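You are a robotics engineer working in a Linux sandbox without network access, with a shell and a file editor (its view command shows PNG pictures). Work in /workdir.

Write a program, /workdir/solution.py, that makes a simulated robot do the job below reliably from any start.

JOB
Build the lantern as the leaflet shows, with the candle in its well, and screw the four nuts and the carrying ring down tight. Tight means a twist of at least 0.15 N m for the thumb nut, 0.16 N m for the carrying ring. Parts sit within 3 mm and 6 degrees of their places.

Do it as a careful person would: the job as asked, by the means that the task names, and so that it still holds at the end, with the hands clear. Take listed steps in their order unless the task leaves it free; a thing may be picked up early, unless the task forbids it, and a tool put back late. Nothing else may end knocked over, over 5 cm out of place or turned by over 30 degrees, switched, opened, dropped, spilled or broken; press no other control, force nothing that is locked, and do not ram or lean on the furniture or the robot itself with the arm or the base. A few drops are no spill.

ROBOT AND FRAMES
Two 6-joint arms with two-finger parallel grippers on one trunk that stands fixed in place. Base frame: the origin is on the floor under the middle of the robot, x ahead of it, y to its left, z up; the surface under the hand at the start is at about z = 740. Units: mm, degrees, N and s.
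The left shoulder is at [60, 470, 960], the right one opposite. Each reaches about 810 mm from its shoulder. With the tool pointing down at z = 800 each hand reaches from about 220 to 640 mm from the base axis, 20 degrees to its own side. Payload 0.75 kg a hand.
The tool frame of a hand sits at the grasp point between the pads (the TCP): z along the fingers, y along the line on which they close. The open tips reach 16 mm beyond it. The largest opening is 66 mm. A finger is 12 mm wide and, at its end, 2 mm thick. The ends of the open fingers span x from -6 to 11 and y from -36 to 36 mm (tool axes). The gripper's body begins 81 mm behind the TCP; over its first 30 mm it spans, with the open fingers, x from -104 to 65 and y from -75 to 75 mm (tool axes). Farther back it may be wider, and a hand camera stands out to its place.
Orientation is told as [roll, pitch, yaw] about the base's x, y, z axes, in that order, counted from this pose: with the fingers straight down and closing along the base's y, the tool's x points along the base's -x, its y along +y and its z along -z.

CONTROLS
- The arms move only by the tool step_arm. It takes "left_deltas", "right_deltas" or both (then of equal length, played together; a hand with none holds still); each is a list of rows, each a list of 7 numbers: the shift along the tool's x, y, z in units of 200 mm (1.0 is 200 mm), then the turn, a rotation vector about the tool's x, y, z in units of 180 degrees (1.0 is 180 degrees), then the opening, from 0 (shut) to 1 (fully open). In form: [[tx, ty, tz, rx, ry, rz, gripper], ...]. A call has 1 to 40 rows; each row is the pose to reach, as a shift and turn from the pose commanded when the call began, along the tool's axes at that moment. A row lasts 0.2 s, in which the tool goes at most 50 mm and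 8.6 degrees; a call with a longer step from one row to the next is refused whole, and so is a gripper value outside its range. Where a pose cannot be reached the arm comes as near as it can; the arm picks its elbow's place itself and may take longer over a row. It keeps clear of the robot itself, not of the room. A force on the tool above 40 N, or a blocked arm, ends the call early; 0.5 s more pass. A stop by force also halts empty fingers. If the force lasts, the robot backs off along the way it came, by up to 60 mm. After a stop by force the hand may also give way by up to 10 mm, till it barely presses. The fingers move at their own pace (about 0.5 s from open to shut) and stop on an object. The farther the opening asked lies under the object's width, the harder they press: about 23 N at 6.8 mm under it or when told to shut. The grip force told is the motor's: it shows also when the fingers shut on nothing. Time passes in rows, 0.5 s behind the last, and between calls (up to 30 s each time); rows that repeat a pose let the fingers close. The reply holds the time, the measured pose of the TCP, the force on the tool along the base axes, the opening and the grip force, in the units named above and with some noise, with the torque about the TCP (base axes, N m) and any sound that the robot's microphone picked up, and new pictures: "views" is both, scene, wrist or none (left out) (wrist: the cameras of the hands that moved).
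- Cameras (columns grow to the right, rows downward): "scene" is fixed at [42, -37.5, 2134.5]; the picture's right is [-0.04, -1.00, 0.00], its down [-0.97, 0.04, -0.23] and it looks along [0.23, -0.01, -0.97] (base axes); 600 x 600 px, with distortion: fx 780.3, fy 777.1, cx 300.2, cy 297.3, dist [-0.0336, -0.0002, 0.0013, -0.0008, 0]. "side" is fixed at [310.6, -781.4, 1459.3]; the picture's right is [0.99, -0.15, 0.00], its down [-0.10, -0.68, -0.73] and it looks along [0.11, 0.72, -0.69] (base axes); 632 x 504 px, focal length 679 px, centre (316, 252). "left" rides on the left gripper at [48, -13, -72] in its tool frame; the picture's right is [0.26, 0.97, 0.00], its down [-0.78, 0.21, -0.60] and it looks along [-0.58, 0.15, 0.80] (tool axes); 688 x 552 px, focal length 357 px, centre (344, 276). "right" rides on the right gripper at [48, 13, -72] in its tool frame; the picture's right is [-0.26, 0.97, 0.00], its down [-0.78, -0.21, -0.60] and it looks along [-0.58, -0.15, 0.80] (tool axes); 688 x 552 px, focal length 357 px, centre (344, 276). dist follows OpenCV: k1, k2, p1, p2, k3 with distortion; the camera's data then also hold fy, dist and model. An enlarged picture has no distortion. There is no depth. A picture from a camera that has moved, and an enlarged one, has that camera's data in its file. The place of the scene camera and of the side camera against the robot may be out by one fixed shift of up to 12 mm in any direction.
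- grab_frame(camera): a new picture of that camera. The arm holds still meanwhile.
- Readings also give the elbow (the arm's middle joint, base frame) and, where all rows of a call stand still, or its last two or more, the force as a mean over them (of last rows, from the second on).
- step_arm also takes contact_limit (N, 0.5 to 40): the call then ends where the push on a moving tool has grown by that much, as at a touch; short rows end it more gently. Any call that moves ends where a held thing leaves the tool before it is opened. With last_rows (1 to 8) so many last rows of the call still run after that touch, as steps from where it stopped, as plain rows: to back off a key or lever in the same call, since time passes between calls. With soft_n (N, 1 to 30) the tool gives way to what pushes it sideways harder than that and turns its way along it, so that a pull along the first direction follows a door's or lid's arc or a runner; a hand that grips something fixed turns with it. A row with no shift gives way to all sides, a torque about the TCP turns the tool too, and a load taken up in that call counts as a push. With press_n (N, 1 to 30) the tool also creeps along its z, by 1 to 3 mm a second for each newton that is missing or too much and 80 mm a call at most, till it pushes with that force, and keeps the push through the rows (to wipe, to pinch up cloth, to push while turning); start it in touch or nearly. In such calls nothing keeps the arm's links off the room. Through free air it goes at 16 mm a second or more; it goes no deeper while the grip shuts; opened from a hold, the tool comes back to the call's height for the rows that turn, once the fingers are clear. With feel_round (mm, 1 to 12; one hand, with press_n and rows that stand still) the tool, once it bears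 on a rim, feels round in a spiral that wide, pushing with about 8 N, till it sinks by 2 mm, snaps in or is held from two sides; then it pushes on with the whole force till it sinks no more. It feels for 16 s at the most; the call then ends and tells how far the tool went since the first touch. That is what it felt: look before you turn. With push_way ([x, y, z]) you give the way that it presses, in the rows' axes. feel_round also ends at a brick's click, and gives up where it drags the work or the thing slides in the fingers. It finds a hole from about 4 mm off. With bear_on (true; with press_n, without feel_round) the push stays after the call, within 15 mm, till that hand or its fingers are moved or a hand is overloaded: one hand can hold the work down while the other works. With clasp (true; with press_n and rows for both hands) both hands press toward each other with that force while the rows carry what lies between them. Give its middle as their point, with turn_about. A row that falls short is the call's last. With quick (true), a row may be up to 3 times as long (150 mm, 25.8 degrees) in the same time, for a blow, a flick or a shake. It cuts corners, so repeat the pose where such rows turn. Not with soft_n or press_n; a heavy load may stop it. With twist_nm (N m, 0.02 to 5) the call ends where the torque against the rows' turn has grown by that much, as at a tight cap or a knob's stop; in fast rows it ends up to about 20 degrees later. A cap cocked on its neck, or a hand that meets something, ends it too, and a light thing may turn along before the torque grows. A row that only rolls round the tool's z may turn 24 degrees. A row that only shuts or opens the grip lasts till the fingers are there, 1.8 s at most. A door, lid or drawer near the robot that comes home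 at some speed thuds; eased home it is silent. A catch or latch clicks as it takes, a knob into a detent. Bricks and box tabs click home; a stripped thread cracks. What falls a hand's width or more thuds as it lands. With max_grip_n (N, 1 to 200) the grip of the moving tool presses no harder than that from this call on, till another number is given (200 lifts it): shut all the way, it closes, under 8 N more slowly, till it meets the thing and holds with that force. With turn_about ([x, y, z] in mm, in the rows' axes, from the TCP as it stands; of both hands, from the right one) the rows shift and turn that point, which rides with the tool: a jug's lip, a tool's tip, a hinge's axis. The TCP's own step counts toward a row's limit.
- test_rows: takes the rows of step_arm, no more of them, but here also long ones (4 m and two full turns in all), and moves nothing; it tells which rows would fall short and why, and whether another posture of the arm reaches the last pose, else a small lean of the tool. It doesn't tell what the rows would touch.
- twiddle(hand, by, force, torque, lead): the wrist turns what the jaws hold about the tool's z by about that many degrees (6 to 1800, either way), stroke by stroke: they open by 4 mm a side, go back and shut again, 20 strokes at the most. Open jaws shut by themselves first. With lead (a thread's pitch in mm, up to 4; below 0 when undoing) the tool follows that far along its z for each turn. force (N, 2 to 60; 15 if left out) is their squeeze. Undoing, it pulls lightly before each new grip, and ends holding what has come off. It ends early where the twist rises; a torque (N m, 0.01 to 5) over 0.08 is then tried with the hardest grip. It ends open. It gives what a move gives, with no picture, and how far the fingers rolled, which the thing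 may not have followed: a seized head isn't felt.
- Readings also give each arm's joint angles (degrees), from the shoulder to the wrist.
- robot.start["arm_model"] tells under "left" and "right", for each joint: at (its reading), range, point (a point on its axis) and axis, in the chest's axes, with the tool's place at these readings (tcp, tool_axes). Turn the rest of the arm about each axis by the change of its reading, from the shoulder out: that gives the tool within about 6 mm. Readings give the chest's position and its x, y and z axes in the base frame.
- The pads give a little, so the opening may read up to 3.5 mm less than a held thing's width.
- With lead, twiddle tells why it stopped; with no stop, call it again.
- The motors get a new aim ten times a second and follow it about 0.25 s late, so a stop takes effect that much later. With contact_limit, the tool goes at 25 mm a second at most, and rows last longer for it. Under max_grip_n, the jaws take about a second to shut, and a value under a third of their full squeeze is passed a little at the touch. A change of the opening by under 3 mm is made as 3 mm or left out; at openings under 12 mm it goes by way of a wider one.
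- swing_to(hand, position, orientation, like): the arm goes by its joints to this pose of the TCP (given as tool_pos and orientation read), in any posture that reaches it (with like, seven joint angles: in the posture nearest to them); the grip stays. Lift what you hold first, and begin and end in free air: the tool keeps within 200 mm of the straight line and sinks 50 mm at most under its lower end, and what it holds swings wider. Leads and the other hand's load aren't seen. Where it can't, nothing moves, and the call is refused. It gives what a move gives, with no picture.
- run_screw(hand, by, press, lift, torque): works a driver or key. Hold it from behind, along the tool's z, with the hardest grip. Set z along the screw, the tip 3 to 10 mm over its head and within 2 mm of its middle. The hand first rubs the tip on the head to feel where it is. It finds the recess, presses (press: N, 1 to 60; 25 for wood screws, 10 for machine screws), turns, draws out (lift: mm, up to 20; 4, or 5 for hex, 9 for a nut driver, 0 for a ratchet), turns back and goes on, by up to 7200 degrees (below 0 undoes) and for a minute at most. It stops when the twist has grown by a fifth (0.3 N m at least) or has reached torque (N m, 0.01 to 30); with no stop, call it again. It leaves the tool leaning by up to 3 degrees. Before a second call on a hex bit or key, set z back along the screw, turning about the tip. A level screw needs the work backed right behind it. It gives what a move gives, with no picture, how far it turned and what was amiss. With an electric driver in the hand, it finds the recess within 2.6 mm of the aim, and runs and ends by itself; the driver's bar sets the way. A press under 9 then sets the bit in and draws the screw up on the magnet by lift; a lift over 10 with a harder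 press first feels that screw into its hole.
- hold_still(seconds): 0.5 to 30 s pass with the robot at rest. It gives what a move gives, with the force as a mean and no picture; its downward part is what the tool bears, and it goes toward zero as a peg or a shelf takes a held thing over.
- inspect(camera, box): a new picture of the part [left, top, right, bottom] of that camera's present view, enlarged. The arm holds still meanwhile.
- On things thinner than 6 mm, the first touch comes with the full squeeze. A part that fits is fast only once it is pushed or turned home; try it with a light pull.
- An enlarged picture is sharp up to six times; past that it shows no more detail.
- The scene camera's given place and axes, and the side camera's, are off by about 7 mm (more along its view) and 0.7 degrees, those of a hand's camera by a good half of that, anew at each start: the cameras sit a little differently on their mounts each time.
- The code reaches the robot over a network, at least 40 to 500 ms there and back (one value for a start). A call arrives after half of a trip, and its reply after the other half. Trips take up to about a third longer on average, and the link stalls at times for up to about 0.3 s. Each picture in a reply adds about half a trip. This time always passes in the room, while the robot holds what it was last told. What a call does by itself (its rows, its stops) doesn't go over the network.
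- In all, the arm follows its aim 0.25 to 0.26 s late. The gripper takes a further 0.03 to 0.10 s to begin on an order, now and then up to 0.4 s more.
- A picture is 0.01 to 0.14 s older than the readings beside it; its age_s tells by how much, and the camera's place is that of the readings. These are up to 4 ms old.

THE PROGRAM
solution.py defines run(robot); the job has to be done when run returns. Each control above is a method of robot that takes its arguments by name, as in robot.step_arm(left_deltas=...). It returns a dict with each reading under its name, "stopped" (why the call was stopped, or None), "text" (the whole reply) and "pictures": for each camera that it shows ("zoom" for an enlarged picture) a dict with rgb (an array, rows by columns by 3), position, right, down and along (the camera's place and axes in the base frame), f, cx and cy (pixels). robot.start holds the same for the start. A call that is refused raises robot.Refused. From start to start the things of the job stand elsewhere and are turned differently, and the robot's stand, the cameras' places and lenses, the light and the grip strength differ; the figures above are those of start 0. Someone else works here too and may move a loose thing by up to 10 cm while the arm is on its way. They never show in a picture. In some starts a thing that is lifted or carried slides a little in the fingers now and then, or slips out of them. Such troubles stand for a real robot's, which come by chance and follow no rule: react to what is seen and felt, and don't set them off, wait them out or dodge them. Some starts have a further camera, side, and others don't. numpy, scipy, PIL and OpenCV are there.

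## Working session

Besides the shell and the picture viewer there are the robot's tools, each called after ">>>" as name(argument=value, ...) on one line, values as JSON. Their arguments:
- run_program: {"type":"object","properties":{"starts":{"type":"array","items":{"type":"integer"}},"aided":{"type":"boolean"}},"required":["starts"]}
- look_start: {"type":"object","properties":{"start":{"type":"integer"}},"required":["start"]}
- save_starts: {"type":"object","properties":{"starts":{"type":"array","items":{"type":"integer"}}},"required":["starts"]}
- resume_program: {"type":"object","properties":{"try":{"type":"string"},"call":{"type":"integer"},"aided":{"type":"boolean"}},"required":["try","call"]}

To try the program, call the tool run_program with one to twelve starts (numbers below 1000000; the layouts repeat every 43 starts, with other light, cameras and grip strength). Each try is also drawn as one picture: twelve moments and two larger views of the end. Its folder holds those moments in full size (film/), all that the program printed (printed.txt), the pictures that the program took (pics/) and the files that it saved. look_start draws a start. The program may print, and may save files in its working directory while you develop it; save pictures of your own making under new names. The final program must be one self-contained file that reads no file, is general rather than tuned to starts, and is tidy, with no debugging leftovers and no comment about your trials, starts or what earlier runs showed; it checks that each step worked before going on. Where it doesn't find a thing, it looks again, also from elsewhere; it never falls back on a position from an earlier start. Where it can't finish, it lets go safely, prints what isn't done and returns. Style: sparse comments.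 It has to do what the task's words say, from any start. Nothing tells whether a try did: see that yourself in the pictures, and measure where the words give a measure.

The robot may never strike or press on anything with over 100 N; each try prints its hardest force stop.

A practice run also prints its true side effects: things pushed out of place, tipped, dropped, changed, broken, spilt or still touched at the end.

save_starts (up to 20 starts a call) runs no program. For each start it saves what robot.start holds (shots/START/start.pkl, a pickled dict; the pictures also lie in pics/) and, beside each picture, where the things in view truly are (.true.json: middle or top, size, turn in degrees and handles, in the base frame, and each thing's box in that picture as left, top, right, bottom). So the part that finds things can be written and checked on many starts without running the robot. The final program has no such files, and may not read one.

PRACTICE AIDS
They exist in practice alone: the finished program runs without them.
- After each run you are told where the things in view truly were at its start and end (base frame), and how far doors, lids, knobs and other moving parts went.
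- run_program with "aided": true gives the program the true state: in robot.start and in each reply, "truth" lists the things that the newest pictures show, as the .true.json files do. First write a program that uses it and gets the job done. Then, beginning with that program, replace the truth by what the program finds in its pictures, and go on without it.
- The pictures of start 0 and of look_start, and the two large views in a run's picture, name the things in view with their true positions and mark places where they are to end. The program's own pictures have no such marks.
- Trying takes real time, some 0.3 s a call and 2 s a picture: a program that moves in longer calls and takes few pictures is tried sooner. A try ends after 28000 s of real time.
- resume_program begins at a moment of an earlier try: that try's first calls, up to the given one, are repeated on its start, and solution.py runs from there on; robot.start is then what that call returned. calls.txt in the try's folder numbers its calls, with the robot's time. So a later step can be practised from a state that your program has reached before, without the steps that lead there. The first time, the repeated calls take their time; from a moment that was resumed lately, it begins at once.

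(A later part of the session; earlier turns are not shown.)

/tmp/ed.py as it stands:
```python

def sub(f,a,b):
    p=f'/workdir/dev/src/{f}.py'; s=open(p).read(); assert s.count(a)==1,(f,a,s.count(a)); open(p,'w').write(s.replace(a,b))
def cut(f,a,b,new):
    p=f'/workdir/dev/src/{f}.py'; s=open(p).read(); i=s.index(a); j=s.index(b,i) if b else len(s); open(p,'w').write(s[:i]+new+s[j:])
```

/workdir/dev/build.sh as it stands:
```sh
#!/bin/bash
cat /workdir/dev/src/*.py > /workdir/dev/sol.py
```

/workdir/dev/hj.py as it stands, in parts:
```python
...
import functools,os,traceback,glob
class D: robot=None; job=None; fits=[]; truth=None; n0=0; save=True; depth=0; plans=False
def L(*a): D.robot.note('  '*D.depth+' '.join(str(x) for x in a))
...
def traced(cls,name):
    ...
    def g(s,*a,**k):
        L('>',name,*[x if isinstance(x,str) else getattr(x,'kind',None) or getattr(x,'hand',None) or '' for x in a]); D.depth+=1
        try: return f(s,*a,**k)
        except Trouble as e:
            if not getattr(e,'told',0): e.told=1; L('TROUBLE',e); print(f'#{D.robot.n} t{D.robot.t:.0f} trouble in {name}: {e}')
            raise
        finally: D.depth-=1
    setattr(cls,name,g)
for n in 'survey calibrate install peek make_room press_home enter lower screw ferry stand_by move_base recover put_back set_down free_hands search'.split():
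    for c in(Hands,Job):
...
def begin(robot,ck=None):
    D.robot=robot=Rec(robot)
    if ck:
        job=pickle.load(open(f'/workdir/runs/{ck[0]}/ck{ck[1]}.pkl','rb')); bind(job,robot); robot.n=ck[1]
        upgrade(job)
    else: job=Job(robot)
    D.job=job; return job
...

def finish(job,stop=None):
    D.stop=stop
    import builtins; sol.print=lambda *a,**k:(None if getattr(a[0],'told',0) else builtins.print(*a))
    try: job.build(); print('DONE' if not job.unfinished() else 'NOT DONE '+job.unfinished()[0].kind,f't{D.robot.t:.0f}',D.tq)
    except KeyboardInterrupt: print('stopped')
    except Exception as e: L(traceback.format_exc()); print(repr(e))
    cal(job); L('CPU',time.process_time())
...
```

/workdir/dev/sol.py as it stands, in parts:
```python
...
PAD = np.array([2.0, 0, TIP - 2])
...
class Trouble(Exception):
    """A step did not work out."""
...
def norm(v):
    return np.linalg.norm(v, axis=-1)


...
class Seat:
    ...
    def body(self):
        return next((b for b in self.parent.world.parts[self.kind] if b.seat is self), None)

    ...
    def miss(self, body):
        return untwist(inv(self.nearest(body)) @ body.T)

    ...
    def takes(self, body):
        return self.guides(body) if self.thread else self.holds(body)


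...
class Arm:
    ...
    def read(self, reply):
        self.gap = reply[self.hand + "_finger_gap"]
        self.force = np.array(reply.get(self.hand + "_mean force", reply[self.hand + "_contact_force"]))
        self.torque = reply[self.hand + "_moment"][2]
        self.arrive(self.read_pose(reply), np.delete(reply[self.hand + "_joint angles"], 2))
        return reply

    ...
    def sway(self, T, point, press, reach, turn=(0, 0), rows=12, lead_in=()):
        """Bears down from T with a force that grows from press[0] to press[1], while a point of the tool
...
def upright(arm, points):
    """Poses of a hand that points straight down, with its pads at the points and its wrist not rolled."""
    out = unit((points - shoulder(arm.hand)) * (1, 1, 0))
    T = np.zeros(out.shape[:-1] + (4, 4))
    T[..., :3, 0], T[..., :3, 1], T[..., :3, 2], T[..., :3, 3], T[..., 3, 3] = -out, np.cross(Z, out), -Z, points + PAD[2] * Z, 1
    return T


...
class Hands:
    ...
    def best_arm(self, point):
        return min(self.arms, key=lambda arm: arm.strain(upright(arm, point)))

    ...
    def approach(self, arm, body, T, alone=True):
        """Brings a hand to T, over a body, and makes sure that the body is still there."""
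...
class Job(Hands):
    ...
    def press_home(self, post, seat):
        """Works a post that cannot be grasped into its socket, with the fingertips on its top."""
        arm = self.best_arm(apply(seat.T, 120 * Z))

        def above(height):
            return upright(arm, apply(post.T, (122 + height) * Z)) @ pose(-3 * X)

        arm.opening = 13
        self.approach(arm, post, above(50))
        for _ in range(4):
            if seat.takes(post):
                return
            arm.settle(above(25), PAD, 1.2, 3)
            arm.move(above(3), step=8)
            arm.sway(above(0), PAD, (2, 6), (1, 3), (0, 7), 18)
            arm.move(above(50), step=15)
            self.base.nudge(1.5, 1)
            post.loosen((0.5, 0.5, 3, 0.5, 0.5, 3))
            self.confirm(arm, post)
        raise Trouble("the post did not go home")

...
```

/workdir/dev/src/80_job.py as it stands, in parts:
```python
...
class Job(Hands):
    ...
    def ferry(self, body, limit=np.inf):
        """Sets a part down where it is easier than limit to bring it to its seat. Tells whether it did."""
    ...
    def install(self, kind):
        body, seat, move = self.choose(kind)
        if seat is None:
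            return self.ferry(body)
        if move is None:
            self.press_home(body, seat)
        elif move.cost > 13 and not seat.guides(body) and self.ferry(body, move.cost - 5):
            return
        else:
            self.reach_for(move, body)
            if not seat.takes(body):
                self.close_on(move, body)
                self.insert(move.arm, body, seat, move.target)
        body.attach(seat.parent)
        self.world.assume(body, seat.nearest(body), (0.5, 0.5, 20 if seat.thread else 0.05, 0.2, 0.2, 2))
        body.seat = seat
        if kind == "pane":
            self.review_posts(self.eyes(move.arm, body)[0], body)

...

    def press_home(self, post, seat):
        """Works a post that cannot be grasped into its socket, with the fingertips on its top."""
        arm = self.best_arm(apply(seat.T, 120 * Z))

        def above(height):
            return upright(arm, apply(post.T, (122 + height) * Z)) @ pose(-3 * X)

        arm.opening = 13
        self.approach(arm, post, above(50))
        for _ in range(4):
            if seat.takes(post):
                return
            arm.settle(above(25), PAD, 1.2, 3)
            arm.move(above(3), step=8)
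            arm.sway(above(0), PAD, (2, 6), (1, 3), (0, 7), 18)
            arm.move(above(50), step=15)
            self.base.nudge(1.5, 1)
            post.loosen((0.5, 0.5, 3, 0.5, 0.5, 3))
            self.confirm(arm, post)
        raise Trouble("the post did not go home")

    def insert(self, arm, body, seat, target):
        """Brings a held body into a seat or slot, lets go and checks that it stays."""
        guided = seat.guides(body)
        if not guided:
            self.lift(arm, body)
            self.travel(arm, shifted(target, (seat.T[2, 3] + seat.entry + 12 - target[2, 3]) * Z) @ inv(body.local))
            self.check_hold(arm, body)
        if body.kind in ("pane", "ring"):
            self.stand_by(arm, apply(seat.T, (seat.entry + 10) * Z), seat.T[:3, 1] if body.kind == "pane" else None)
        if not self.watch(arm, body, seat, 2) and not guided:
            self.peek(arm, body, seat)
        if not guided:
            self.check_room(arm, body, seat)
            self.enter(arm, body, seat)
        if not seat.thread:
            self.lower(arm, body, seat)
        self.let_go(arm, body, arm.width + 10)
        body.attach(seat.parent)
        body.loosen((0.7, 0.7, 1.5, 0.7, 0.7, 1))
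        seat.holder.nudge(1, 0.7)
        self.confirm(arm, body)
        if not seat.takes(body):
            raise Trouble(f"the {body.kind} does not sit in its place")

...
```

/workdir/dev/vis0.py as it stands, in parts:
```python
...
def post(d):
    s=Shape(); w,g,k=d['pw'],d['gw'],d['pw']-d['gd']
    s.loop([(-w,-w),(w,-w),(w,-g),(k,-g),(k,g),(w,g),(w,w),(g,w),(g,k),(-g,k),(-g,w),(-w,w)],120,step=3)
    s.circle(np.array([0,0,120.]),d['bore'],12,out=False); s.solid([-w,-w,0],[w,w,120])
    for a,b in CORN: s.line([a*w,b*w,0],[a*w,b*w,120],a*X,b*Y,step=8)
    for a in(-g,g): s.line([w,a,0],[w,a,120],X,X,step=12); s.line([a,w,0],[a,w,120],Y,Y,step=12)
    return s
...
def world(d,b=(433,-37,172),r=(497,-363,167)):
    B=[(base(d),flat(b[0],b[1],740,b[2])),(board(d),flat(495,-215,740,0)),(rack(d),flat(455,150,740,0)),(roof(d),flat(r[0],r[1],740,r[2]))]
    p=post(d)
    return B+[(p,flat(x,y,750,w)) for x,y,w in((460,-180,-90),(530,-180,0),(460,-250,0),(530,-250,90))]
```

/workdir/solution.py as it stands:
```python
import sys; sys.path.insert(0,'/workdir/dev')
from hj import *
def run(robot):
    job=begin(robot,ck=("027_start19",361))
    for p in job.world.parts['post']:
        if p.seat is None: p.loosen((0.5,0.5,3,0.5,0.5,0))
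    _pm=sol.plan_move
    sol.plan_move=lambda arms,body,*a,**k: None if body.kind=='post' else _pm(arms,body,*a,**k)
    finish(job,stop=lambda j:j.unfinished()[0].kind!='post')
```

```bash
cd /workdir; W=210 dev/lg 029_start19 361 425 | head -30; W=210 dev/lg 029_start19 361 380 -s | head -40; grep -n CHECKPOINT runs/029_start19/log.txt
```

```text
363 LOOK r v364 base+:0.89/312 roof:0.99/76 post:0.96/114 | miss [0.2,0.8,5.2,0.2,-0.5,4.2] true [352,-184,824] z764.0 y74 t1
370 LOOK r v371 base+:0.86/312 roof:0.99/86 post:0.95/131 | miss [-0.1,0.9,5.2,0.1,-0.6,4.6] true [352,-184,824] z764.0 y74 t1
376 LOOK r v377 base+:0.87/311 roof:0.99/90 post:0.91/145 | miss [-0.6,0.9,5.3,-0,0,6.2] true [352,-184,824] z764.0 y76 t0
382 LOOK r v383 base+:0.86/303 roof:0.99/86 post:0.94/135 | miss [-0.5,0.4,5.6,-0,0,8.8] true [352,-184,824] z764.0 y79 t0
389 LOOK r v390 base+:0.87/300 roof:0.99/86 post:0.97/126 | miss [-0.5,-0,5.5,0,-0.1,12] true [353,-184,824] z764.0 y82 t0
389 TROUBLE the post did not go home
389 > recover
389 > free_hands
391 > install post
391 > search 
391 > press_home post post
394 LOOK r v395 base+:0.86/281 roof:0.99/85 post:0.95/122 | miss [-0.5,-0,5.5,-0,-0.1,11.9] true [353,-184,824] z764.0 y82 t0
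401 LOOK r v402 base+:0.88/297 roof:0.99/85 post:0.92/127 | miss [-0.5,0.2,5.6,-0,-0.2,11.6] true [353,-184,824] z764.0 y82 t0
408 LOOK r v409 base+:0.87/305 roof:0.99/87 post:0.95/130 | miss [-0.8,-0.2,5.6,-0,-0.1,13.4] true [353,-184,824] z764.0 y83 t0
414 LOOK r v415 base+:0.84/308 roof:0.99/86 post:0.95/126 | miss [-1.1,0.8,5.3,-0,-0,15.8] true [352,-184,824] z764.0 y86 t0
421 LOOK r v422 base+:0.85/311 roof:0.99/86 post:0.98/123 | miss [-1.3,0.4,5.3,-0,-0,17.8] true [352,-185,824] z764.0 y88 t0
421 TROUBLE the post did not go home
421 > recover
421 > free_hands
423 > install post
423 > search 
423 > press_home post post
#362  L 29r [370.8,359.4,-497.5,-32.6,37.3,-63.1,58] -> t619.8 [131.4,659.4,1117.7] [6.5,-6.2,19.5] F[0,2,0.5] M[0.07,-0.02,0.03] gap 57.7 g0.1
#363  R 7r [49.7,-0.1,-42.5,1.6,-0.6,24.4,13] -> t621.9 [351.4,-177.9,954.8] [5.2,-1.3,41.6] F[2.2,2.6,0.3] M[-0.02,0.06,0.01] gap 12.9 g0.1
LOOK r v364 base+:0.89/312 roof:0.99/76 post:0.96/114 | miss [0.2,0.8,5.2,0.2,-0.5,4.2] true [352,-184,824] z764.0 y74 t1
#365  R 2r [3.3,-5,35.4,0.4,1.7,0.7,13] -> t623.7 [350.5,-182.3,929.1] [4.8,-1.1,41.1] F[0.3,1.2,0.8] M[-0.05,0.08,0] gap 12.9 g0.1
#366  R 2r [-2.7,1.6,-1.8,0,0.1,-0.1,13] -> t624.8 [350.4,-182.5,926.6] [4.8,0,41.2] F[-1.2,-2.7,-0.9] M[0.04,-0.02,-0.01] gap 12.9 g0.1
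#367  R 2r [-0.9,1.2,-5.8,-0,-1.5,-0,13] -> t626.0 [352.6,-180.7,926.9] [4.5,-0.9,41.2] F[1.5,2.2,-1.4] M[-0.03,0.03,0.05] gap 12.9 g0.0
#368  R 4r [3.2,-2.4,29.7,-0.3,1.4,0.8,13] -> t627.5 [351.6,-179.5,906.8] [4.9,-0.5,40.4] F[0.7,0.1,1.6] M[-0.07,0.01,0.02] gap 12.9 g0.1
#369  R 19r [2.1,-2.9,9.2,0.5,0.4,-7.6,13] -> t632.0 [352.6,-179.4,902.8] [4.4,-1.7,47.7] F[0,-0.6,12.1] M[-0.05,0.13,0] gap 12.9 g0.2
#370  R 5r [-3.3,5.8,-67.8,-0.4,-2,6.6,13] -> t633.7 [349,-182.4,952.2] [4.9,-0.5,41.4] F[0.9,-0.8,-2.2] M[0.08,-0.04,0] gap 12.9 g0.0
LOOK r v371 base+:0.86/312 roof:0.99/86 post:0.95/131 | miss [-0.1,0.9,5.2,0.1,-0.6,4.6] true [352,-184,824] z764.0 y74 t1
#372  R 2r [1.2,-3.3,36.5,0.1,1.4,0.5,13] -> t635.4 [353.1,-179.4,928.1] [4.7,-1,40.8] F[-0.2,-0.1,0.3] M[0.02,0,-0.01] gap 12.9 g0.1
#373  R 2r [2.6,0.4,-6.4,-0.1,-0.2,-0.6,13] -> t636.5 [350.9,-181.2,927.4] [4.7,-0.2,41.3] F[1.1,1.1,-0.1] M[0.02,-0.02,-0.01] gap 12.9 g0.1
#374  R 4r [-0.8,-3.1,29.3,0.1,0.4,0.9,13] -> t638.0 [353.5,-180.6,905.4] [4.8,-0.9,40.9] F[0.2,0,1.2] M[-0.05,0.02,0.03] gap 12.9 g0.0
#375  R 19r [2.8,1.9,8.5,0.1,0.7,-7.4,13] -> t642.5 [352.8,-180.3,902.9] [4.3,-1.6,47.1] F[0.6,1.2,10.7] M[-0.03,0.09,0.02] gap 12.9 g0.1
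#376  R 5r [-3,3.4,-67.9,-0.3,-2,6.8,13] -> t644.2 [348.7,-183.1,951.1] [4.8,-0.2,41] F[-0.3,0.6,-1.7] M[0.06,-0.03,0] gap 12.9 g0.1
LOOK r v377 base+:0.87/311 roof:0.99/90 post:0.91/145 | miss [-0.6,0.9,5.3,-0,0,6.2] true [352,-184,824] z764.0 y76 t0
#378  R 2r [-0,-0.3,36.1,0.1,1.2,-0.6,13] -> t645.9 [351.5,-179,929.2] [4.8,-1,41.8] F[0.2,0.2,1.1] M[-0.04,0.05,-0.02] gap 12.9 g0.0
#379  R 2r [2,-2.9,0.6,0.1,0.6,1.1,13] -> t647.0 [351.7,-180.4,928.1] [4.8,-0.6,41] F[-0.6,-0.1,0.1] M[0.03,-0.05,0.02] gap 12.9 g0.2
#380  R 4r [-1.4,0.1,22.1,0.2,-0.4,-0.4,13] -> t648.5 [352.7,-179.9,906.9] [4.5,-0.8,40.8] F[0.7,0,1.5] M[-0.03,0.1,0] gap 12.9 g0.0
364:CHECKPOINT 681 t1199.6 post
```

```bash
cd /workdir && cat > /tmp/e5.py <<'EOF'
exec(open('/tmp/ed.py').read())
J='80_job'
sub(J,"""            arm.sway(above(0), PAD, (2, 6), (1, 3), (0, 7), 18)
""","""            askew = seat.miss(post)[5]
            arm.sway(above(0), PAD, (1, 4), (1, 3), (0, -np.copysign(5 + abs(askew), askew)), 18)
""")
EOF
python3 /tmp/e5.py; bash dev/build.sh; python3 - <<'EOF'
p='/workdir/dev/hj.py'; s=open(p).read()
s=s.replace("""print(f'#{D.robot.n} t{D.robot.t:.0f} trouble in {name}: {e}')
""","""print(f'#{D.robot.n} t{D.robot.t:.0f} trouble in {name}: {e}'); D.left-=1
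            if D.left<=0: raise KeyboardInterrupt
""").replace("plans=False","plans=False; left=99")
open(p,'w').write(s)
EOF
sed -i 's/    finish(job/    D.left=1; finish(job/' solution.py
```

```text
(no output)
```

>>> resume_program(try="027_start19", call=361, aided=true)

```text
start 19: the program ran to its end; ended at 667 s after 27 calls; force stops 0; side effects: none; picture: runs/030_start19/film.png
truly, at the start (base frame, mm): lantern base middle [319.0, -122.0, 819.0], turned 69.0 degrees; grooved corner post middle [460.0, -230.0, 810.0], turned -90.0 degrees; lantern pane middle [380.0, 100.0, 803.0], turned -90.0 degrees; grooved corner post middle [530.0, -230.0, 810.0], turned 0.0 degrees; lantern pane middle [430.0, 100.0, 803.0], turned -90.0 degrees; grooved corner post middle [460.0, -300.0, 810.0], turned 0.0 degrees; lantern pane middle [480.0, 100.0, 803.0], turned -90.0 degrees; grooved corner post middle [530.0, -300.0, 810.0], turned 90.0 degrees; lantern pane middle [530.0, 100.0, 803.0], turned -90.0 degrees; flameless pillar candle middle [535.0, 254.0, 778.0], turned -99.0 degrees; lantern roof middle [464.0, -415.0, 774.0], turned -86.0 degrees; copper cowl middle [261.0, 131.0, 748.0], turned -179.0 degrees; thumb nut middle [260.0, -369.0, 746.0], turned -137.0 degrees; thumb nut middle [392.0, -314.0, 746.0], turned 11.0 degrees; thumb nut middle [322.0, 13.0, 746.0], turned 41.0 degrees; thumb nut middle [271.0, 35.0, 746.0], turned 48.0 degrees
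truly, at the end (base frame, mm): lantern base middle [323.0, -120.0, 819.0], turned 70.0 degrees; grooved corner post middle [294.0, -56.0, 819.0], turned -110.0 degrees; lantern pane middle [369.0, -136.0, 821.0], turned 70.0 degrees; grooved corner post middle [259.0, -149.0, 819.0], turned -21.0 degrees; lantern pane middle [430.0, 100.0, 803.0], turned -90.0 degrees; grooved corner post middle [353.0, -184.0, 824.0], turned 78.0 degrees; lantern pane middle [480.0, 100.0, 803.0], turned -90.0 degrees; grooved corner post middle [387.0, -90.0, 824.0], turned 155.0 degrees; lantern pane middle [530.0, 100.0, 803.0], turned -90.0 degrees; flameless pillar candle middle [322.0, -121.0, 797.0], turned -90.0 degrees; lantern roof middle [464.0, -415.0, 774.0], turned -86.0 degrees; copper cowl middle [261.0, 131.0, 748.0], turned -179.0 degrees; thumb nut middle [260.0, -369.0, 746.0], turned -137.0 degrees; thumb nut middle [392.0, -314.0, 746.0], turned 11.0 degrees; thumb nut middle [322.0, 13.0, 746.0], turned 41.0 degrees; thumb nut middle [271.0, 35.0, 746.0], turned 48.0 degrees
#388 t666 trouble in press_home: the post did not go home
stopped
```

```bash
cd /workdir; W=210 dev/lg 030_start19 361 425 | head -30; W=210 dev/lg 030_start19 361 425 -s | grep 19r; dev/mv 030_start19 2 1 364 388
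```

```text
363 LOOK r v364 base+:0.87/311 roof:0.99/77 post:0.96/113 | miss [0.1,0.7,5.5,0.1,-0.6,4] true [352,-184,824] z764.0 y74 t1
369 LOOK r v370 base+:0.88/299 roof:0.99/87 post:0.95/131 | miss [-0.4,1.2,5.6,-0,-0,9.9] true [352,-183,824] z764.0 y80 t0
375 LOOK r v376 base+:0.88/312 roof:0.99/87 post:0.97/137 | miss [-0.2,1,5.1,0.2,-0.5,3.5] true [352,-184,824] z764.0 y73 t1
381 LOOK r v382 base+:0.87/307 roof:0.99/87 post:0.95/147 | miss [-1.3,0,5.6,-0,-0,5.4] true [352,-185,824] z764.0 y75 t0
387 LOOK r v388 base+:0.88/305 roof:0.99/86 post:0.96/137 | miss [-0.6,-0.1,5.7,-0.1,-0,8.2] true [353,-184,824] z764.0 y78 t0
387 TROUBLE the post did not go home
387 CAL left [-0.61 -0.22 -0.25  2.72  0.11 -0.02] wrist [ 0.88 -0.44 -0.9  -0.01 -0.17 -0.  ] cam [ 0.28 -4.62 -4.23  0.22  0.   -0.37]
387 CAL right [ 1.17  0.17  0.02 -4.81  0.29 -0.25] wrist [ 0.26  0.81 -0.75 -0.01  0.03 -0.01] cam [-1.57  2.9   2.19 -0.08  0.37  0.07]
387 CPU 2.258823674
#368  R 19r [3.5,-1,7.8,-0.1,0.9,9,13] -> t631.0 [352.8,-181,902.8] [4.5,-0.2,32] F[1.8,1.7,10.2] M[0.1,0.02,0.04] gap 12.9 g0.4
#380  R 19r [4.6,-1.9,8.6,0.4,0.9,8.5,13] -> t653.8 [353,-180.8,903] [4.6,-0.3,32.3] F[1.7,1.6,8.8] M[-0.1,0.05,0.06] gap 12.9 g0.0
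#386  R 19r [1,-4.9,7.4,0.5,0.4,11.2,13] -> t664.4 [349.8,-179.9,902.8] [4.8,0.4,31] F[-3.4,-0.1,13.1] M[-0.16,0.08,0.07] gap 12.9 g0.0
```

View /workdir/view/a.png

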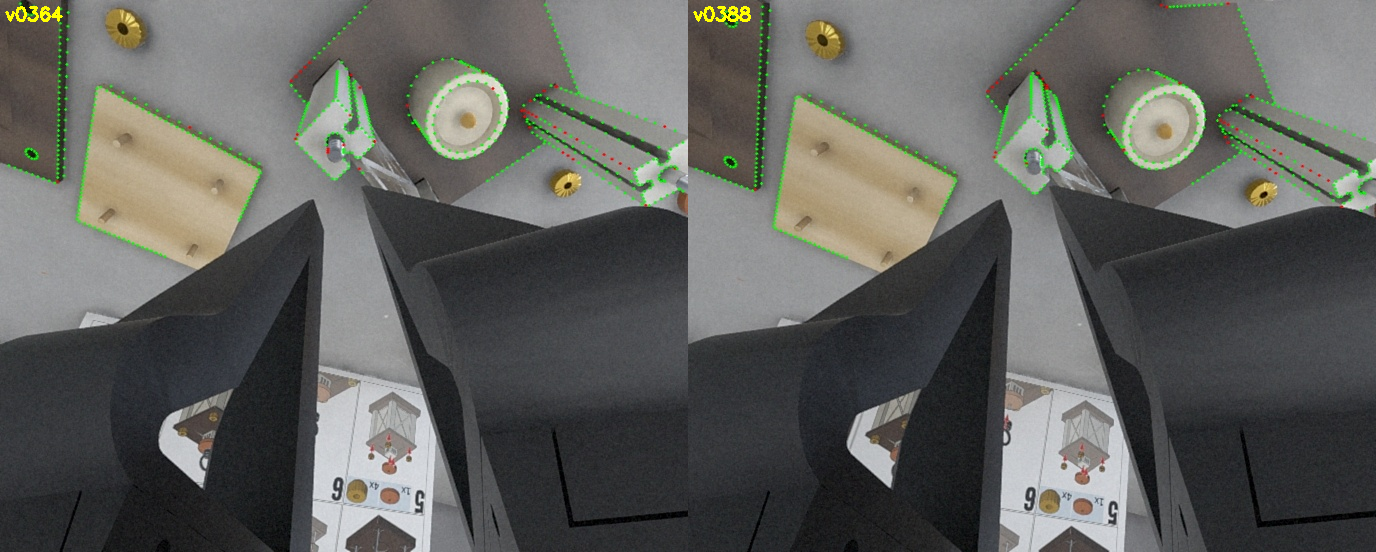

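```bash
cd /workdir && cat > /tmp/e6.py <<'EOF'
exec(open('/tmp/ed.py').read())
J='80_job'
cut(J,"    def press_home(self","    def insert(self",'''    def make_way(self, post):
        """Takes out one of the panes that hem a post in."""
        panes = [pane for pane in self.world.parts["pane"] if pane.seat and norm(pane.p - post.p) < 60]
        if not panes:
            raise Trouble("the post cannot be grasped")
        panes[-1].seat = None
        self.ferry(panes[-1])

''')
sub(J,"""            self.press_home(body, seat)
""","""            arm, at = self.best_arm(body.p + 120 * Z), body.p + 170 * Z
            self.approach(arm, body, upright(arm, at))
            if not seat.takes(body):
                return self.make_way(body)
""")
EOF
python3 /tmp/e6.py; bash dev/build.sh; sed -i 's/make_room press_home/make_room make_way/' dev/hj.py; grep -n "def install" -A 24 dev/src/80_job.py
cat > solution.py <<'EOF'
import sys; sys.path.insert(0,'/workdir/dev')
from hj import *
def run(robot):
    D.left=10
    finish(begin(robot))
EOF
```

```text
222:    def install(self, kind):
223-        body, seat, move = self.choose(kind)
224-        if seat is None:
225-            return self.ferry(body)
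226-        if move is None:
227-            arm, at = self.best_arm(body.p + 120 * Z), body.p + 170 * Z
228-            self.approach(arm, body, upright(arm, at))
229-            if not seat.takes(body):
230-                return self.make_way(body)
231-        elif move.cost > 13 and not seat.guides(body) and self.ferry(body, move.cost - 5):
232-            return
233-        else:
234-            self.reach_for(move, body)
235-            if not seat.takes(body):
236-                self.close_on(move, body)
237-                self.insert(move.arm, body, seat, move.target)
238-        body.attach(seat.parent)
239-        self.world.assume(body, seat.nearest(body), (0.5, 0.5, 20 if seat.thread else 0.05, 0.2, 0.2, 2))
240-        body.seat = seat
241-        if kind == "pane":
242-            self.review_posts(self.eyes(move.arm, body)[0], body)
243-
244-    def review_posts(self, arm, pane):
245-        """Notes the posts beside a pane that the hand's last picture shows lifted onto the rims of their sockets."""
246-        for seat in self.seats["post"]:
```

>>> run_program(starts=[7,41,11,13,17,23,38,22], aided=true)

```text
start 7: the program ran to its end; ended at 2537 s after 1545 calls; force stops 0; side effects: none; picture: runs/031_start7/film.png
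truly, at the start (base frame, mm): lantern base middle [471.0, 101.0, 819.0], turned 14.0 degrees; grooved corner post middle [560.0, -80.0, 810.0], turned -90.0 degrees; lantern pane middle [480.0, 250.0, 803.0], turned -90.0 degrees; grooved corner post middle [630.0, -80.0, 810.0], turned 0.0 degrees; lantern pane middle [530.0, 250.0, 803.0], turned -90.0 degrees; grooved corner post middle [560.0, -150.0, 810.0], turned 0.0 degrees; lantern pane middle [580.0, 250.0, 803.0], turned -90.0 degrees; grooved corner post middle [630.0, -150.0, 810.0], turned 90.0 degrees; lantern pane middle [630.0, 250.0, 803.0], turned -90.0 degrees; flameless pillar candle middle [647.0, 124.0, 778.0], turned -161.0 degrees; lantern roof middle [672.0, -277.0, 774.0], turned -91.0 degrees; copper cowl middle [389.0, 287.0, 748.0], turned 2.0 degrees; thumb nut middle [399.0, -177.0, 746.0], turned -128.0 degrees; thumb nut middle [601.0, 51.0, 746.0], turned 150.0 degrees; thumb nut middle [571.0, -240.0, 746.0], turned -95.0 degrees; thumb nut middle [446.0, -235.0, 746.0], turned 88.0 degrees
truly, at the end (base frame, mm): lantern base middle [390.0, 101.0, 819.0], turned -17.0 degrees; grooved corner post middle [356.0, 163.0, 819.0], turned -106.0 degrees; lantern pane middle [480.0, 250.0, 803.0], turned -90.0 degrees; grooved corner post middle [630.0, -80.0, 810.0], turned 0.0 degrees; lantern pane middle [530.0, 250.0, 803.0], turned -90.0 degrees; grooved corner post middle [328.0, 67.0, 819.0], turned -16.0 degrees; lantern pane middle [580.0, 250.0, 803.0], turned -90.0 degrees; grooved corner post middle [450.0, -155.0, 800.0], turned 90.0 degrees; lantern pane middle [630.0, 250.0, 803.0], turned -90.0 degrees; flameless pillar candle middle [647.0, 124.0, 778.0],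 turned -161.0 degrees; lantern roof middle [672.0, -277.0, 774.0], turned -91.0 degrees; copper cowl middle [389.0, 287.0, 748.0], turned 2.0 degrees; thumb nut middle [399.0, -177.0, 746.0], turned -128.0 degrees; thumb nut middle [601.0, 51.0, 746.0], turned 150.0 degrees; thumb nut middle [571.0, -240.0, 746.0], turned -95.0 degrees; thumb nut middle [446.0, -235.0, 746.0], turned 88.0 degrees
#203 t395 trouble in ferry: the post has moved
#205 t401 trouble in install: the post has moved
Not done: a post is not in its place; a post is not in its place; a candle is not in its place; a pane is not in its place; a pane is not in its place; a pane is not in its place; a pane is not in its place; a roof is not in its place; a cowl is not in its place; a nut is not in its place; a nut is not in its place; a nut is not in its place; a nut is not in its place; a ring is not in its place
NOT DONE post t2537 []

start 41: the program ran to its end; ended at 1876 s after 1164 calls; force stops 0; side effects: none; picture: runs/031_start41/film.png
truly, at the start (base frame, mm): lantern base middle [571.0, 5.0, 819.0], turned 107.0 degrees; grooved corner post middle [560.0, -130.0, 810.0], turned -90.0 degrees; lantern pane middle [480.0, 200.0, 803.0], turned -90.0 degrees; grooved corner post middle [630.0, -130.0, 810.0], turned 0.0 degrees; lantern pane middle [530.0, 200.0, 803.0], turned -90.0 degrees; grooved corner post middle [560.0, -200.0, 810.0], turned 0.0 degrees; lantern pane middle [580.0, 200.0, 803.0], turned -90.0 degrees; grooved corner post middle [630.0, -200.0, 810.0], turned 90.0 degrees; lantern pane middle [630.0, 200.0, 803.0], turned -90.0 degrees; flameless pillar candle middle [598.0, 343.0, 778.0], turned -109.0 degrees; lantern roof middle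 [433.0, -312.0, 774.0], turned 167.0 degrees; copper cowl middle [418.0, 4.0, 748.0], turned 139.0 degrees; thumb nut middle [460.0, -142.0, 746.0], turned 140.0 degrees; thumb nut middle [456.0, -192.0, 746.0], turned -139.0 degrees; thumb nut middle [645.0, -281.0, 746.0], turned 64.0 degrees; thumb nut middle [564.0, -275.0, 746.0], turned -168.0 degrees
truly, at the end (base frame, mm): lantern base middle [370.0, -17.0, 819.0], turned 80.0 degrees; grooved corner post middle [329.0, 41.0, 819.0], turned -100.0 degrees; lantern pane middle [379.0, 32.0, 821.0], turned 170.0 degrees; grooved corner post middle [312.0, -58.0, 819.0], turned -10.0 degrees; lantern pane middle [321.0, -9.0, 821.0], turned -100.0 degrees; grooved corner post middle [411.0, -75.0, 819.0], turned 80.0 degrees; lantern pane middle [419.0, -27.0, 821.0], turned -100.0 degrees; grooved corner post middle [428.0, 23.0, 819.0], turned 170.0 degrees; lantern pane middle [362.0, -67.0, 821.0], turned -10.0 degrees; flameless pillar candle middle [369.0, -18.0, 797.0], turned 179.0 degrees; lantern roof middle [370.0, -17.0, 913.0], turned 170.0 degrees; copper cowl middle [370.0, -17.0, 931.0], turned 107.0 degrees; thumb nut middle [312.0, -58.0, 893.0], turned 139.0 degrees; thumb nut middle [411.0, -75.0, 893.0], turned -153.0 degrees; thumb nut middle [428.0, 23.0, 893.0], turned 76.0 degrees; thumb nut middle [329.0, 40.0, 893.0], turned -153.0 degrees
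#1000 t1628 trouble in install: the ring has moved
The lantern is built.
DONE t1876 [0.26, 0.25, 0.28, 0.26, 0.24]

start 11: the program ran to its end; ended at 1917 s after 1137 calls; force stops 0; side effects: none; picture: runs/031_start11/film.png
truly, at the start (base frame, mm): lantern base middle [367.0, -11.0, 819.0], turned -147.0 degrees; grooved corner post middle [460.0, -180.0, 810.0], turned -90.0 degrees; lantern pane middle [380.0, 150.0, 803.0], turned -90.0 degrees; grooved corner post middle [530.0, -180.0, 810.0], turned 0.0 degrees; lantern pane middle [430.0, 150.0, 803.0], turned -90.0 degrees; grooved corner post middle [460.0, -250.0, 810.0], turned 0.0 degrees; lantern pane middle [480.0, 150.0, 803.0], turned -90.0 degrees; grooved corner post middle [530.0, -250.0, 810.0], turned 90.0 degrees; lantern pane middle [530.0, 150.0, 803.0], turned -90.0 degrees; flameless pillar candle middle [554.0, -16.0, 778.0], turned -101.0 degrees; lantern roof middle [571.0, -379.0, 774.0], turned -95.0 degrees; copper cowl middle [492.0, 342.0, 748.0], turned -171.0 degrees; thumb nut middle [230.0, -266.0, 746.0], turned 73.0 degrees; thumb nut middle [588.0, -133.0, 746.0], turned 177.0 degrees; thumb nut middle [357.0, -309.0, 746.0], turned 10.0 degrees; thumb nut middle [231.0, -132.0, 746.0], turned 175.0 degrees
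truly, at the end (base frame, mm): lantern base middle [253.0, -18.0, 819.0], turned 171.0 degrees; grooved corner post middle [211.0, 39.0, 819.0], turned -100.0 degrees; lantern pane middle [203.0, -11.0, 821.0], turned -98.0 degrees; grooved corner post middle [196.0, -60.0, 819.0], turned -9.0 degrees; lantern pane middle [246.0, -67.0, 821.0], turned 171.0 degrees; grooved corner post middle [295.0, -75.0, 819.0], turned 81.0 degrees; lantern pane middle [261.0, 32.0, 821.0], turned 171.0 degrees; grooved corner post middle [310.0, 24.0, 819.0], turned 171.0 degrees; lantern pane middle [302.0, -26.0, 821.0], turned -99.0 degrees; flameless pillar candle middle [252.0, -19.0, 797.0], turned -73.0 degrees; lantern roof middle [253.0, -17.0, 913.0], turned -9.0 degrees; copper cowl middle [253.0, -18.0, 931.0], turned 152.0 degrees; thumb nut middle [295.0, -75.0, 893.0], turned 52.0 degrees; thumb nut middle [309.0, 24.0, 893.0], turned -167.0 degrees; thumb nut middle [196.0, -60.0, 893.0], turned 29.0 degrees; thumb nut middle [211.0, 39.0, 893.0], turned -1.0 degrees
#570 t968 trouble in install: the nut has moved
#636 t1084 trouble in screw: the nut is not in the fingers
#956 t1632 trouble in install: the ring has moved
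#971 t1663 trouble in enter: the ring was not seen in the hand
The lantern is built.
DONE t1917 [0.24, 0.24, 0.25, 0.24, 0.27, 0.29]

start 13: the program ran to its end; ended at 2862 s after 1840 calls; force stops 0; side effects: none; picture: runs/031_start13/film.png
truly, at the start (base frame, mm): lantern base middle [491.0, -41.0, 819.0], turned -7.0 degrees; grooved corner post middle [460.0, -230.0, 810.0], turned -90.0 degrees; lantern pane middle [380.0, 100.0, 803.0], turned -90.0 degrees; grooved corner post middle [530.0, -230.0, 810.0], turned 0.0 degrees; lantern pane middle [430.0, 100.0, 803.0], turned -90.0 degrees; grooved corner post middle [460.0, -300.0, 810.0], turned 0.0 degrees; lantern pane middle [480.0, 100.0, 803.0], turned -90.0 degrees; grooved corner post middle [530.0, -300.0, 810.0], turned 90.0 degrees; lantern pane middle [530.0, 100.0, 803.0], turned -90.0 degrees; flameless pillar candle middle [285.0, 260.0, 778.0], turned -50.0 degrees; lantern roof middle [435.0, -428.0, 774.0], turned -88.0 degrees; copper cowl middle [344.0, -52.0, 748.0], turned 150.0 degrees; thumb nut middle [643.0, -344.0, 746.0], turned 82.0 degrees; thumb nut middle [502.0, -154.0, 746.0], turned 141.0 degrees; thumb nut middle [586.0, -211.0, 746.0], turned -178.0 degrees; thumb nut middle [233.0, -344.0, 746.0], turned -122.0 degrees
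truly, at the end (base frame, mm): lantern base middle [307.0, -78.0, 819.0], turned -18.0 degrees; grooved corner post middle [275.0, -15.0, 819.0], turned -108.0 degrees; lantern pane middle [290.0, -126.0, 821.0], turned -18.0 degrees; grooved corner post middle [243.0, -110.0, 819.0], turned -19.0 degrees; lantern pane middle [322.0, -31.0, 821.0], turned 162.0 degrees; grooved corner post middle [338.0, -142.0, 819.0], turned 72.0 degrees; lantern pane middle [259.0, -63.0, 821.0], turned -108.0 degrees; grooved corner post middle [370.0, -46.0, 819.0], turned 161.0 degrees; lantern pane middle [354.0, -94.0, 821.0], turned -108.0 degrees; flameless pillar candle middle [307.0, -77.0, 797.0], turned -100.0 degrees; lantern roof middle [307.0, -79.0, 913.0], turned -19.0 degrees; copper cowl middle [307.0, -78.0, 931.0], turned 100.0 degrees; thumb nut middle [275.0, -15.0, 893.0], turned 112.0 degrees; thumb nut middle [370.0, -46.0, 893.0], turned 119.0 degrees; thumb nut middle [243.0, -110.0, 893.0], turned 171.0 degrees; thumb nut middle [338.0, -141.0, 893.0], turned -139.0 degrees
The lantern is built.
DONE t2861 [0.19, 0.18, 0.19, 0.23, 0.15, 0.18, 0.2, 0.2, 0.18, 0.17, 0.22, 0.2, 0.2, 0.19, 0.2, 0.25]

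start 17: the program ran to its end; ended at 2363 s after 1535 calls; force stops 0; side effects: none; picture: runs/031_start17/film.png
truly, at the start (base frame, mm): lantern base middle [451.0, -12.0, 819.0], turned 31.0 degrees; grooved corner post middle [510.0, -180.0, 810.0], turned -90.0 degrees; lantern pane middle [430.0, 150.0, 803.0], turned -90.0 degrees; grooved corner post middle [580.0, -180.0, 810.0], turned 0.0 degrees; lantern pane middle [480.0, 150.0, 803.0], turned -90.0 degrees; grooved corner post middle [510.0, -250.0, 810.0], turned 0.0 degrees; lantern pane middle [530.0, 150.0, 803.0], turned -90.0 degrees; grooved corner post middle [580.0, -250.0, 810.0], turned 90.0 degrees; lantern pane middle [580.0, 150.0, 803.0], turned -90.0 degrees; flameless pillar candle middle [287.0, 222.0, 778.0], turned 64.0 degrees; lantern roof middle [566.0, -368.0, 774.0], turned 154.0 degrees; copper cowl middle [547.0, 333.0, 748.0], turned 58.0 degrees; thumb nut middle [296.0, -45.0, 746.0], turned -41.0 degrees; thumb nut middle [281.0, -369.0, 746.0], turned 147.0 degrees; thumb nut middle [583.0, -2.0, 746.0], turned -40.0 degrees; thumb nut middle [367.0, -187.0, 746.0], turned -174.0 degrees
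truly, at the end (base frame, mm): lantern base middle [319.0, -12.0, 819.0], turned -3.0 degrees; grooved corner post middle [272.0, 40.0, 819.0], turned -93.0 degrees; lantern pane middle [270.0, -10.0, 821.0], turned -93.0 degrees; grooved corner post middle [267.0, -60.0, 819.0], turned -3.0 degrees; lantern pane middle [322.0, 38.0, 821.0], turned 177.0 degrees; grooved corner post middle [367.0, -65.0, 819.0], turned 87.0 degrees; grooved corner post middle [372.0, 35.0, 819.0], turned 176.0 degrees; flameless pillar candle middle [319.0, -12.0, 797.0], turned -107.0 degrees; lantern roof middle [320.0, -12.0, 913.0], turned 177.0 degrees; copper cowl middle [321.0, -13.0, 931.0], turned -8.0 degrees; thumb nut middle [367.0, -64.0, 893.0], turned -79.0 degrees; thumb nut middle [267.0, -59.0, 893.0], turned 147.0 degrees; thumb nut middle [372.0, 35.0, 893.0], turned -22.0 degrees; thumb nut middle [272.0, 41.0, 893.0], turned -169.0 degrees; carrying ring middle [320.0, -12.0, 962.0], turned -111.0 degrees; brass candle cup middle [350.0, 535.0, 757.0], turned -90.0 degrees
#130 t226 trouble in install: the post was not seen in the hand
#205 t363 trouble in install: the candle was not seen in the hand
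#392 t689 trouble in install: the arm was stopped on its way
The lantern is built.
DONE t2363 [0.22, 0.21, 0.2, 0.22, 0.21, 0.21, 0.22, 0.2, 0.3]

start 23: the program ran to its end; ended at 2364 s after 1546 calls; force stops 1, the hardest at 42 N; side effects: none; picture: runs/031_start23/film.png
truly, at the start (base frame, mm): lantern base middle [412.0, -119.0, 819.0], turned -90.0 degrees; grooved corner post middle [460.0, -280.0, 810.0], turned -90.0 degrees; lantern pane middle [380.0, 50.0, 803.0], turned -90.0 degrees; grooved corner post middle [530.0, -280.0, 810.0], turned 0.0 degrees; lantern pane middle [430.0, 50.0, 803.0], turned -90.0 degrees; grooved corner post middle [460.0, -350.0, 810.0], turned 0.0 degrees; lantern pane middle [480.0, 50.0, 803.0], turned -90.0 degrees; grooved corner post middle [530.0, -350.0, 810.0], turned 90.0 degrees; lantern pane middle [530.0, 50.0, 803.0], turned -90.0 degrees; flameless pillar candle middle [496.0, 180.0, 778.0], turned 125.0 degrees; lantern roof middle [453.0, -476.0, 774.0], turned 171.0 degrees; copper cowl middle [261.0, -57.0, 748.0], turned -112.0 degrees; thumb nut middle [458.0, -223.0, 746.0], turned 102.0 degrees; thumb nut middle [612.0, -303.0, 746.0], turned 54.0 degrees; thumb nut middle [330.0, -362.0, 746.0], turned 160.0 degrees; thumb nut middle [559.0, -136.0, 746.0], turned 37.0 degrees
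truly, at the end (base frame, mm): lantern base middle [406.0, -124.0, 819.0], turned -101.0 degrees; grooved corner post middle [366.0, -65.0, 819.0], turned -101.0 degrees; lantern pane middle [416.0, -75.0, 821.0], turned 169.0 degrees; grooved corner post middle [348.0, -164.0, 819.0], turned -11.0 degrees; lantern pane middle [397.0, -173.0, 821.0], turned -10.0 degrees; grooved corner post middle [446.0, -182.0, 819.0], turned 78.0 degrees; lantern pane middle [455.0, -133.0, 821.0], turned -100.0 degrees; grooved corner post middle [465.0, -84.0, 819.0], turned 169.0 degrees; lantern pane middle [357.0, -115.0, 821.0], turned -101.0 degrees; flameless pillar candle middle [405.0, -124.0, 797.0], turned 52.0 degrees; lantern roof middle [406.0, -123.0, 913.0], turned 169.0 degrees; copper cowl middle [406.0, -123.0, 931.0], turned -138.0 degrees; thumb nut middle [348.0, -164.0, 893.0], turned 74.0 degrees; thumb nut middle [446.0, -182.0, 893.0], turned 47.0 degrees; thumb nut middle [366.0, -65.0, 893.0], turned 156.0 degrees; thumb nut middle [465.0, -84.0, 893.0], turned 19.0 degrees
#713 t1149 trouble in screw: the nut is not where it was
#1373 t2098 trouble in install: the ring has moved
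The lantern is built.
DONE t2364 [0.24, 0.21, 0.24, 0.21, 0.26, 0.24, 0.21, 0.3]

start 38: the program ran to its end; ended at 2089 s after 1295 calls; force stops 0; side effects: none; picture: runs/031_start38/film.png
truly, at the start (base frame, mm): lantern base middle [483.0, -8.0, 819.0], turned -62.0 degrees; grooved corner post middle [460.0, -180.0, 810.0], turned -90.0 degrees; lantern pane middle [380.0, 150.0, 803.0], turned -90.0 degrees; grooved corner post middle [530.0, -180.0, 810.0], turned 0.0 degrees; lantern pane middle [430.0, 150.0, 803.0], turned -90.0 degrees; grooved corner post middle [460.0, -250.0, 810.0], turned 0.0 degrees; lantern pane middle [480.0, 150.0, 803.0], turned -90.0 degrees; grooved corner post middle [530.0, -250.0, 810.0], turned 90.0 degrees; lantern pane middle [530.0, 150.0, 803.0], turned -90.0 degrees; flameless pillar candle middle [503.0, 337.0, 778.0], turned 121.0 degrees; lantern roof middle [489.0, -370.0, 774.0], turned -12.0 degrees; copper cowl middle [266.0, 277.0, 748.0], turned 77.0 degrees; thumb nut middle [260.0, -118.0, 746.0], turned -28.0 degrees; thumb nut middle [350.0, -248.0, 746.0], turned 100.0 degrees; thumb nut middle [312.0, 22.0, 746.0], turned -127.0 degrees; thumb nut middle [305.0, 85.0, 746.0], turned 75.0 degrees
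truly, at the end (base frame, mm): lantern base middle [356.0, -59.0, 819.0], turned -59.0 degrees; grooved corner post middle [288.0, -42.0, 819.0], turned -59.0 degrees; lantern pane middle [313.0, -85.0, 821.0], turned -59.0 degrees; grooved corner post middle [425.0, -76.0, 819.0], turned 121.0 degrees; lantern pane middle [331.0, -16.0, 821.0], turned -149.0 degrees; grooved corner post middle [373.0, 10.0, 819.0], turned -149.0 degrees; lantern pane middle [399.0, -34.0, 821.0], turned -59.0 degrees; flameless pillar candle middle [356.0, -59.0, 797.0], turned 106.0 degrees; lantern roof middle [357.0, -59.0, 913.0], turned 31.0 degrees; copper cowl middle [357.0, -60.0, 931.0], turned 103.0 degrees; thumb nut middle [287.0, -42.0, 893.0], turned -3.0 degrees; thumb nut middle [425.0, -76.0, 893.0], turned 137.0 degrees; thumb nut middle [339.0, -128.0, 893.0], turned -138.0 degrees; thumb nut middle [373.0, 10.0, 894.0], turned -141.0 degrees; carrying ring middle [315.0, -180.0, 749.0], turned -70.0 degrees; brass candle cup middle [300.0, 605.0, 757.0], turned -90.0 degrees
#1204 t1930 trouble in screw: the nut is not where it was
#1215 t1951 trouble in install: the nut is not where it was
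#1225 t1968 trouble in install: the nut is not where it was
#1235 t1986 trouble in install: the nut is not where it was
#1245 t2003 trouble in install: the nut is not where it was
#1255 t2020 trouble in install: the nut is not where it was
#1265 t2037 trouble in install: the nut is not where it was
#1275 t2054 trouble in install: the nut is not where it was
#1285 t2071 trouble in install: the nut is not where it was
#1295 t2089 trouble in install: the nut is not where it was
stopped

start 22: the program ran to its end; ended at 2963 s after 1878 calls; force stops 0; side effects: none; picture: runs/031_start22/film.png
truly, at the start (base frame, mm): lantern base middle [508.0, -22.0, 819.0], turned 103.0 degrees; grooved corner post middle [460.0, -180.0, 810.0], turned -90.0 degrees; lantern pane middle [380.0, 150.0, 803.0], turned -90.0 degrees; grooved corner post middle [530.0, -180.0, 810.0], turned 0.0 degrees; lantern pane middle [430.0, 150.0, 803.0], turned -90.0 degrees; grooved corner post middle [460.0, -250.0, 810.0], turned 0.0 degrees; lantern pane middle [480.0, 150.0, 803.0], turned -90.0 degrees; grooved corner post middle [530.0, -250.0, 810.0], turned 90.0 degrees; lantern pane middle [530.0, 150.0, 803.0], turned -90.0 degrees; flameless pillar candle middle [346.0, 270.0, 778.0], turned 163.0 degrees; lantern roof middle [506.0, -369.0, 774.0], turned 177.0 degrees; copper cowl middle [246.0, 247.0, 748.0], turned 26.0 degrees; thumb nut middle [376.0, -25.0, 746.0], turned 12.0 degrees; thumb nut middle [348.0, -157.0, 746.0], turned 63.0 degrees; thumb nut middle [292.0, -21.0, 746.0], turned 143.0 degrees; thumb nut middle [298.0, -257.0, 746.0], turned 67.0 degrees
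truly, at the end (base frame, mm): lantern base middle [284.0, -9.0, 819.0], turned 85.0 degrees; grooved corner post middle [239.0, 45.0, 819.0], turned -94.0 degrees; lantern pane middle [235.0, -5.0, 821.0], turned -95.0 degrees; grooved corner post middle [230.0, -54.0, 819.0], turned -5.0 degrees; lantern pane middle [280.0, -59.0, 821.0], turned 175.0 degrees; grooved corner post middle [330.0, -63.0, 819.0], turned 85.0 degrees; lantern pane middle [289.0, 41.0, 821.0], turned 175.0 degrees; grooved corner post middle [338.0, 37.0, 819.0], turned 175.0 degrees; lantern pane middle [334.0, -12.0, 821.0], turned -95.0 degrees; flameless pillar candle middle [283.0, -9.0, 797.0], turned 129.0 degrees; lantern roof middle [285.0, -9.0, 913.0], turned -95.0 degrees; copper cowl middle [284.0, -9.0, 931.0], turned 169.0 degrees; thumb nut middle [330.0, -63.0, 893.0], turned -46.0 degrees; thumb nut middle [238.0, 45.0, 893.0], turned 36.0 degrees; thumb nut middle [338.0, 37.0, 893.0], turned 175.0 degrees; thumb nut middle [230.0, -54.0, 893.0], turned 61.0 degrees
#53 t92 trouble in ferry: the nut is not where it was
#55 t106 trouble in ferry: the nut has moved
#447 t802 trouble in install: the arm was stopped on its way
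The lantern is built.
DONE t2963 [0.21, 0.19, 0.21, 0.2, 0.22, 0.2, 0.18, 0.19, 0.21, 0.17, 0.19, 0.19, 0.22, 0.26]
```

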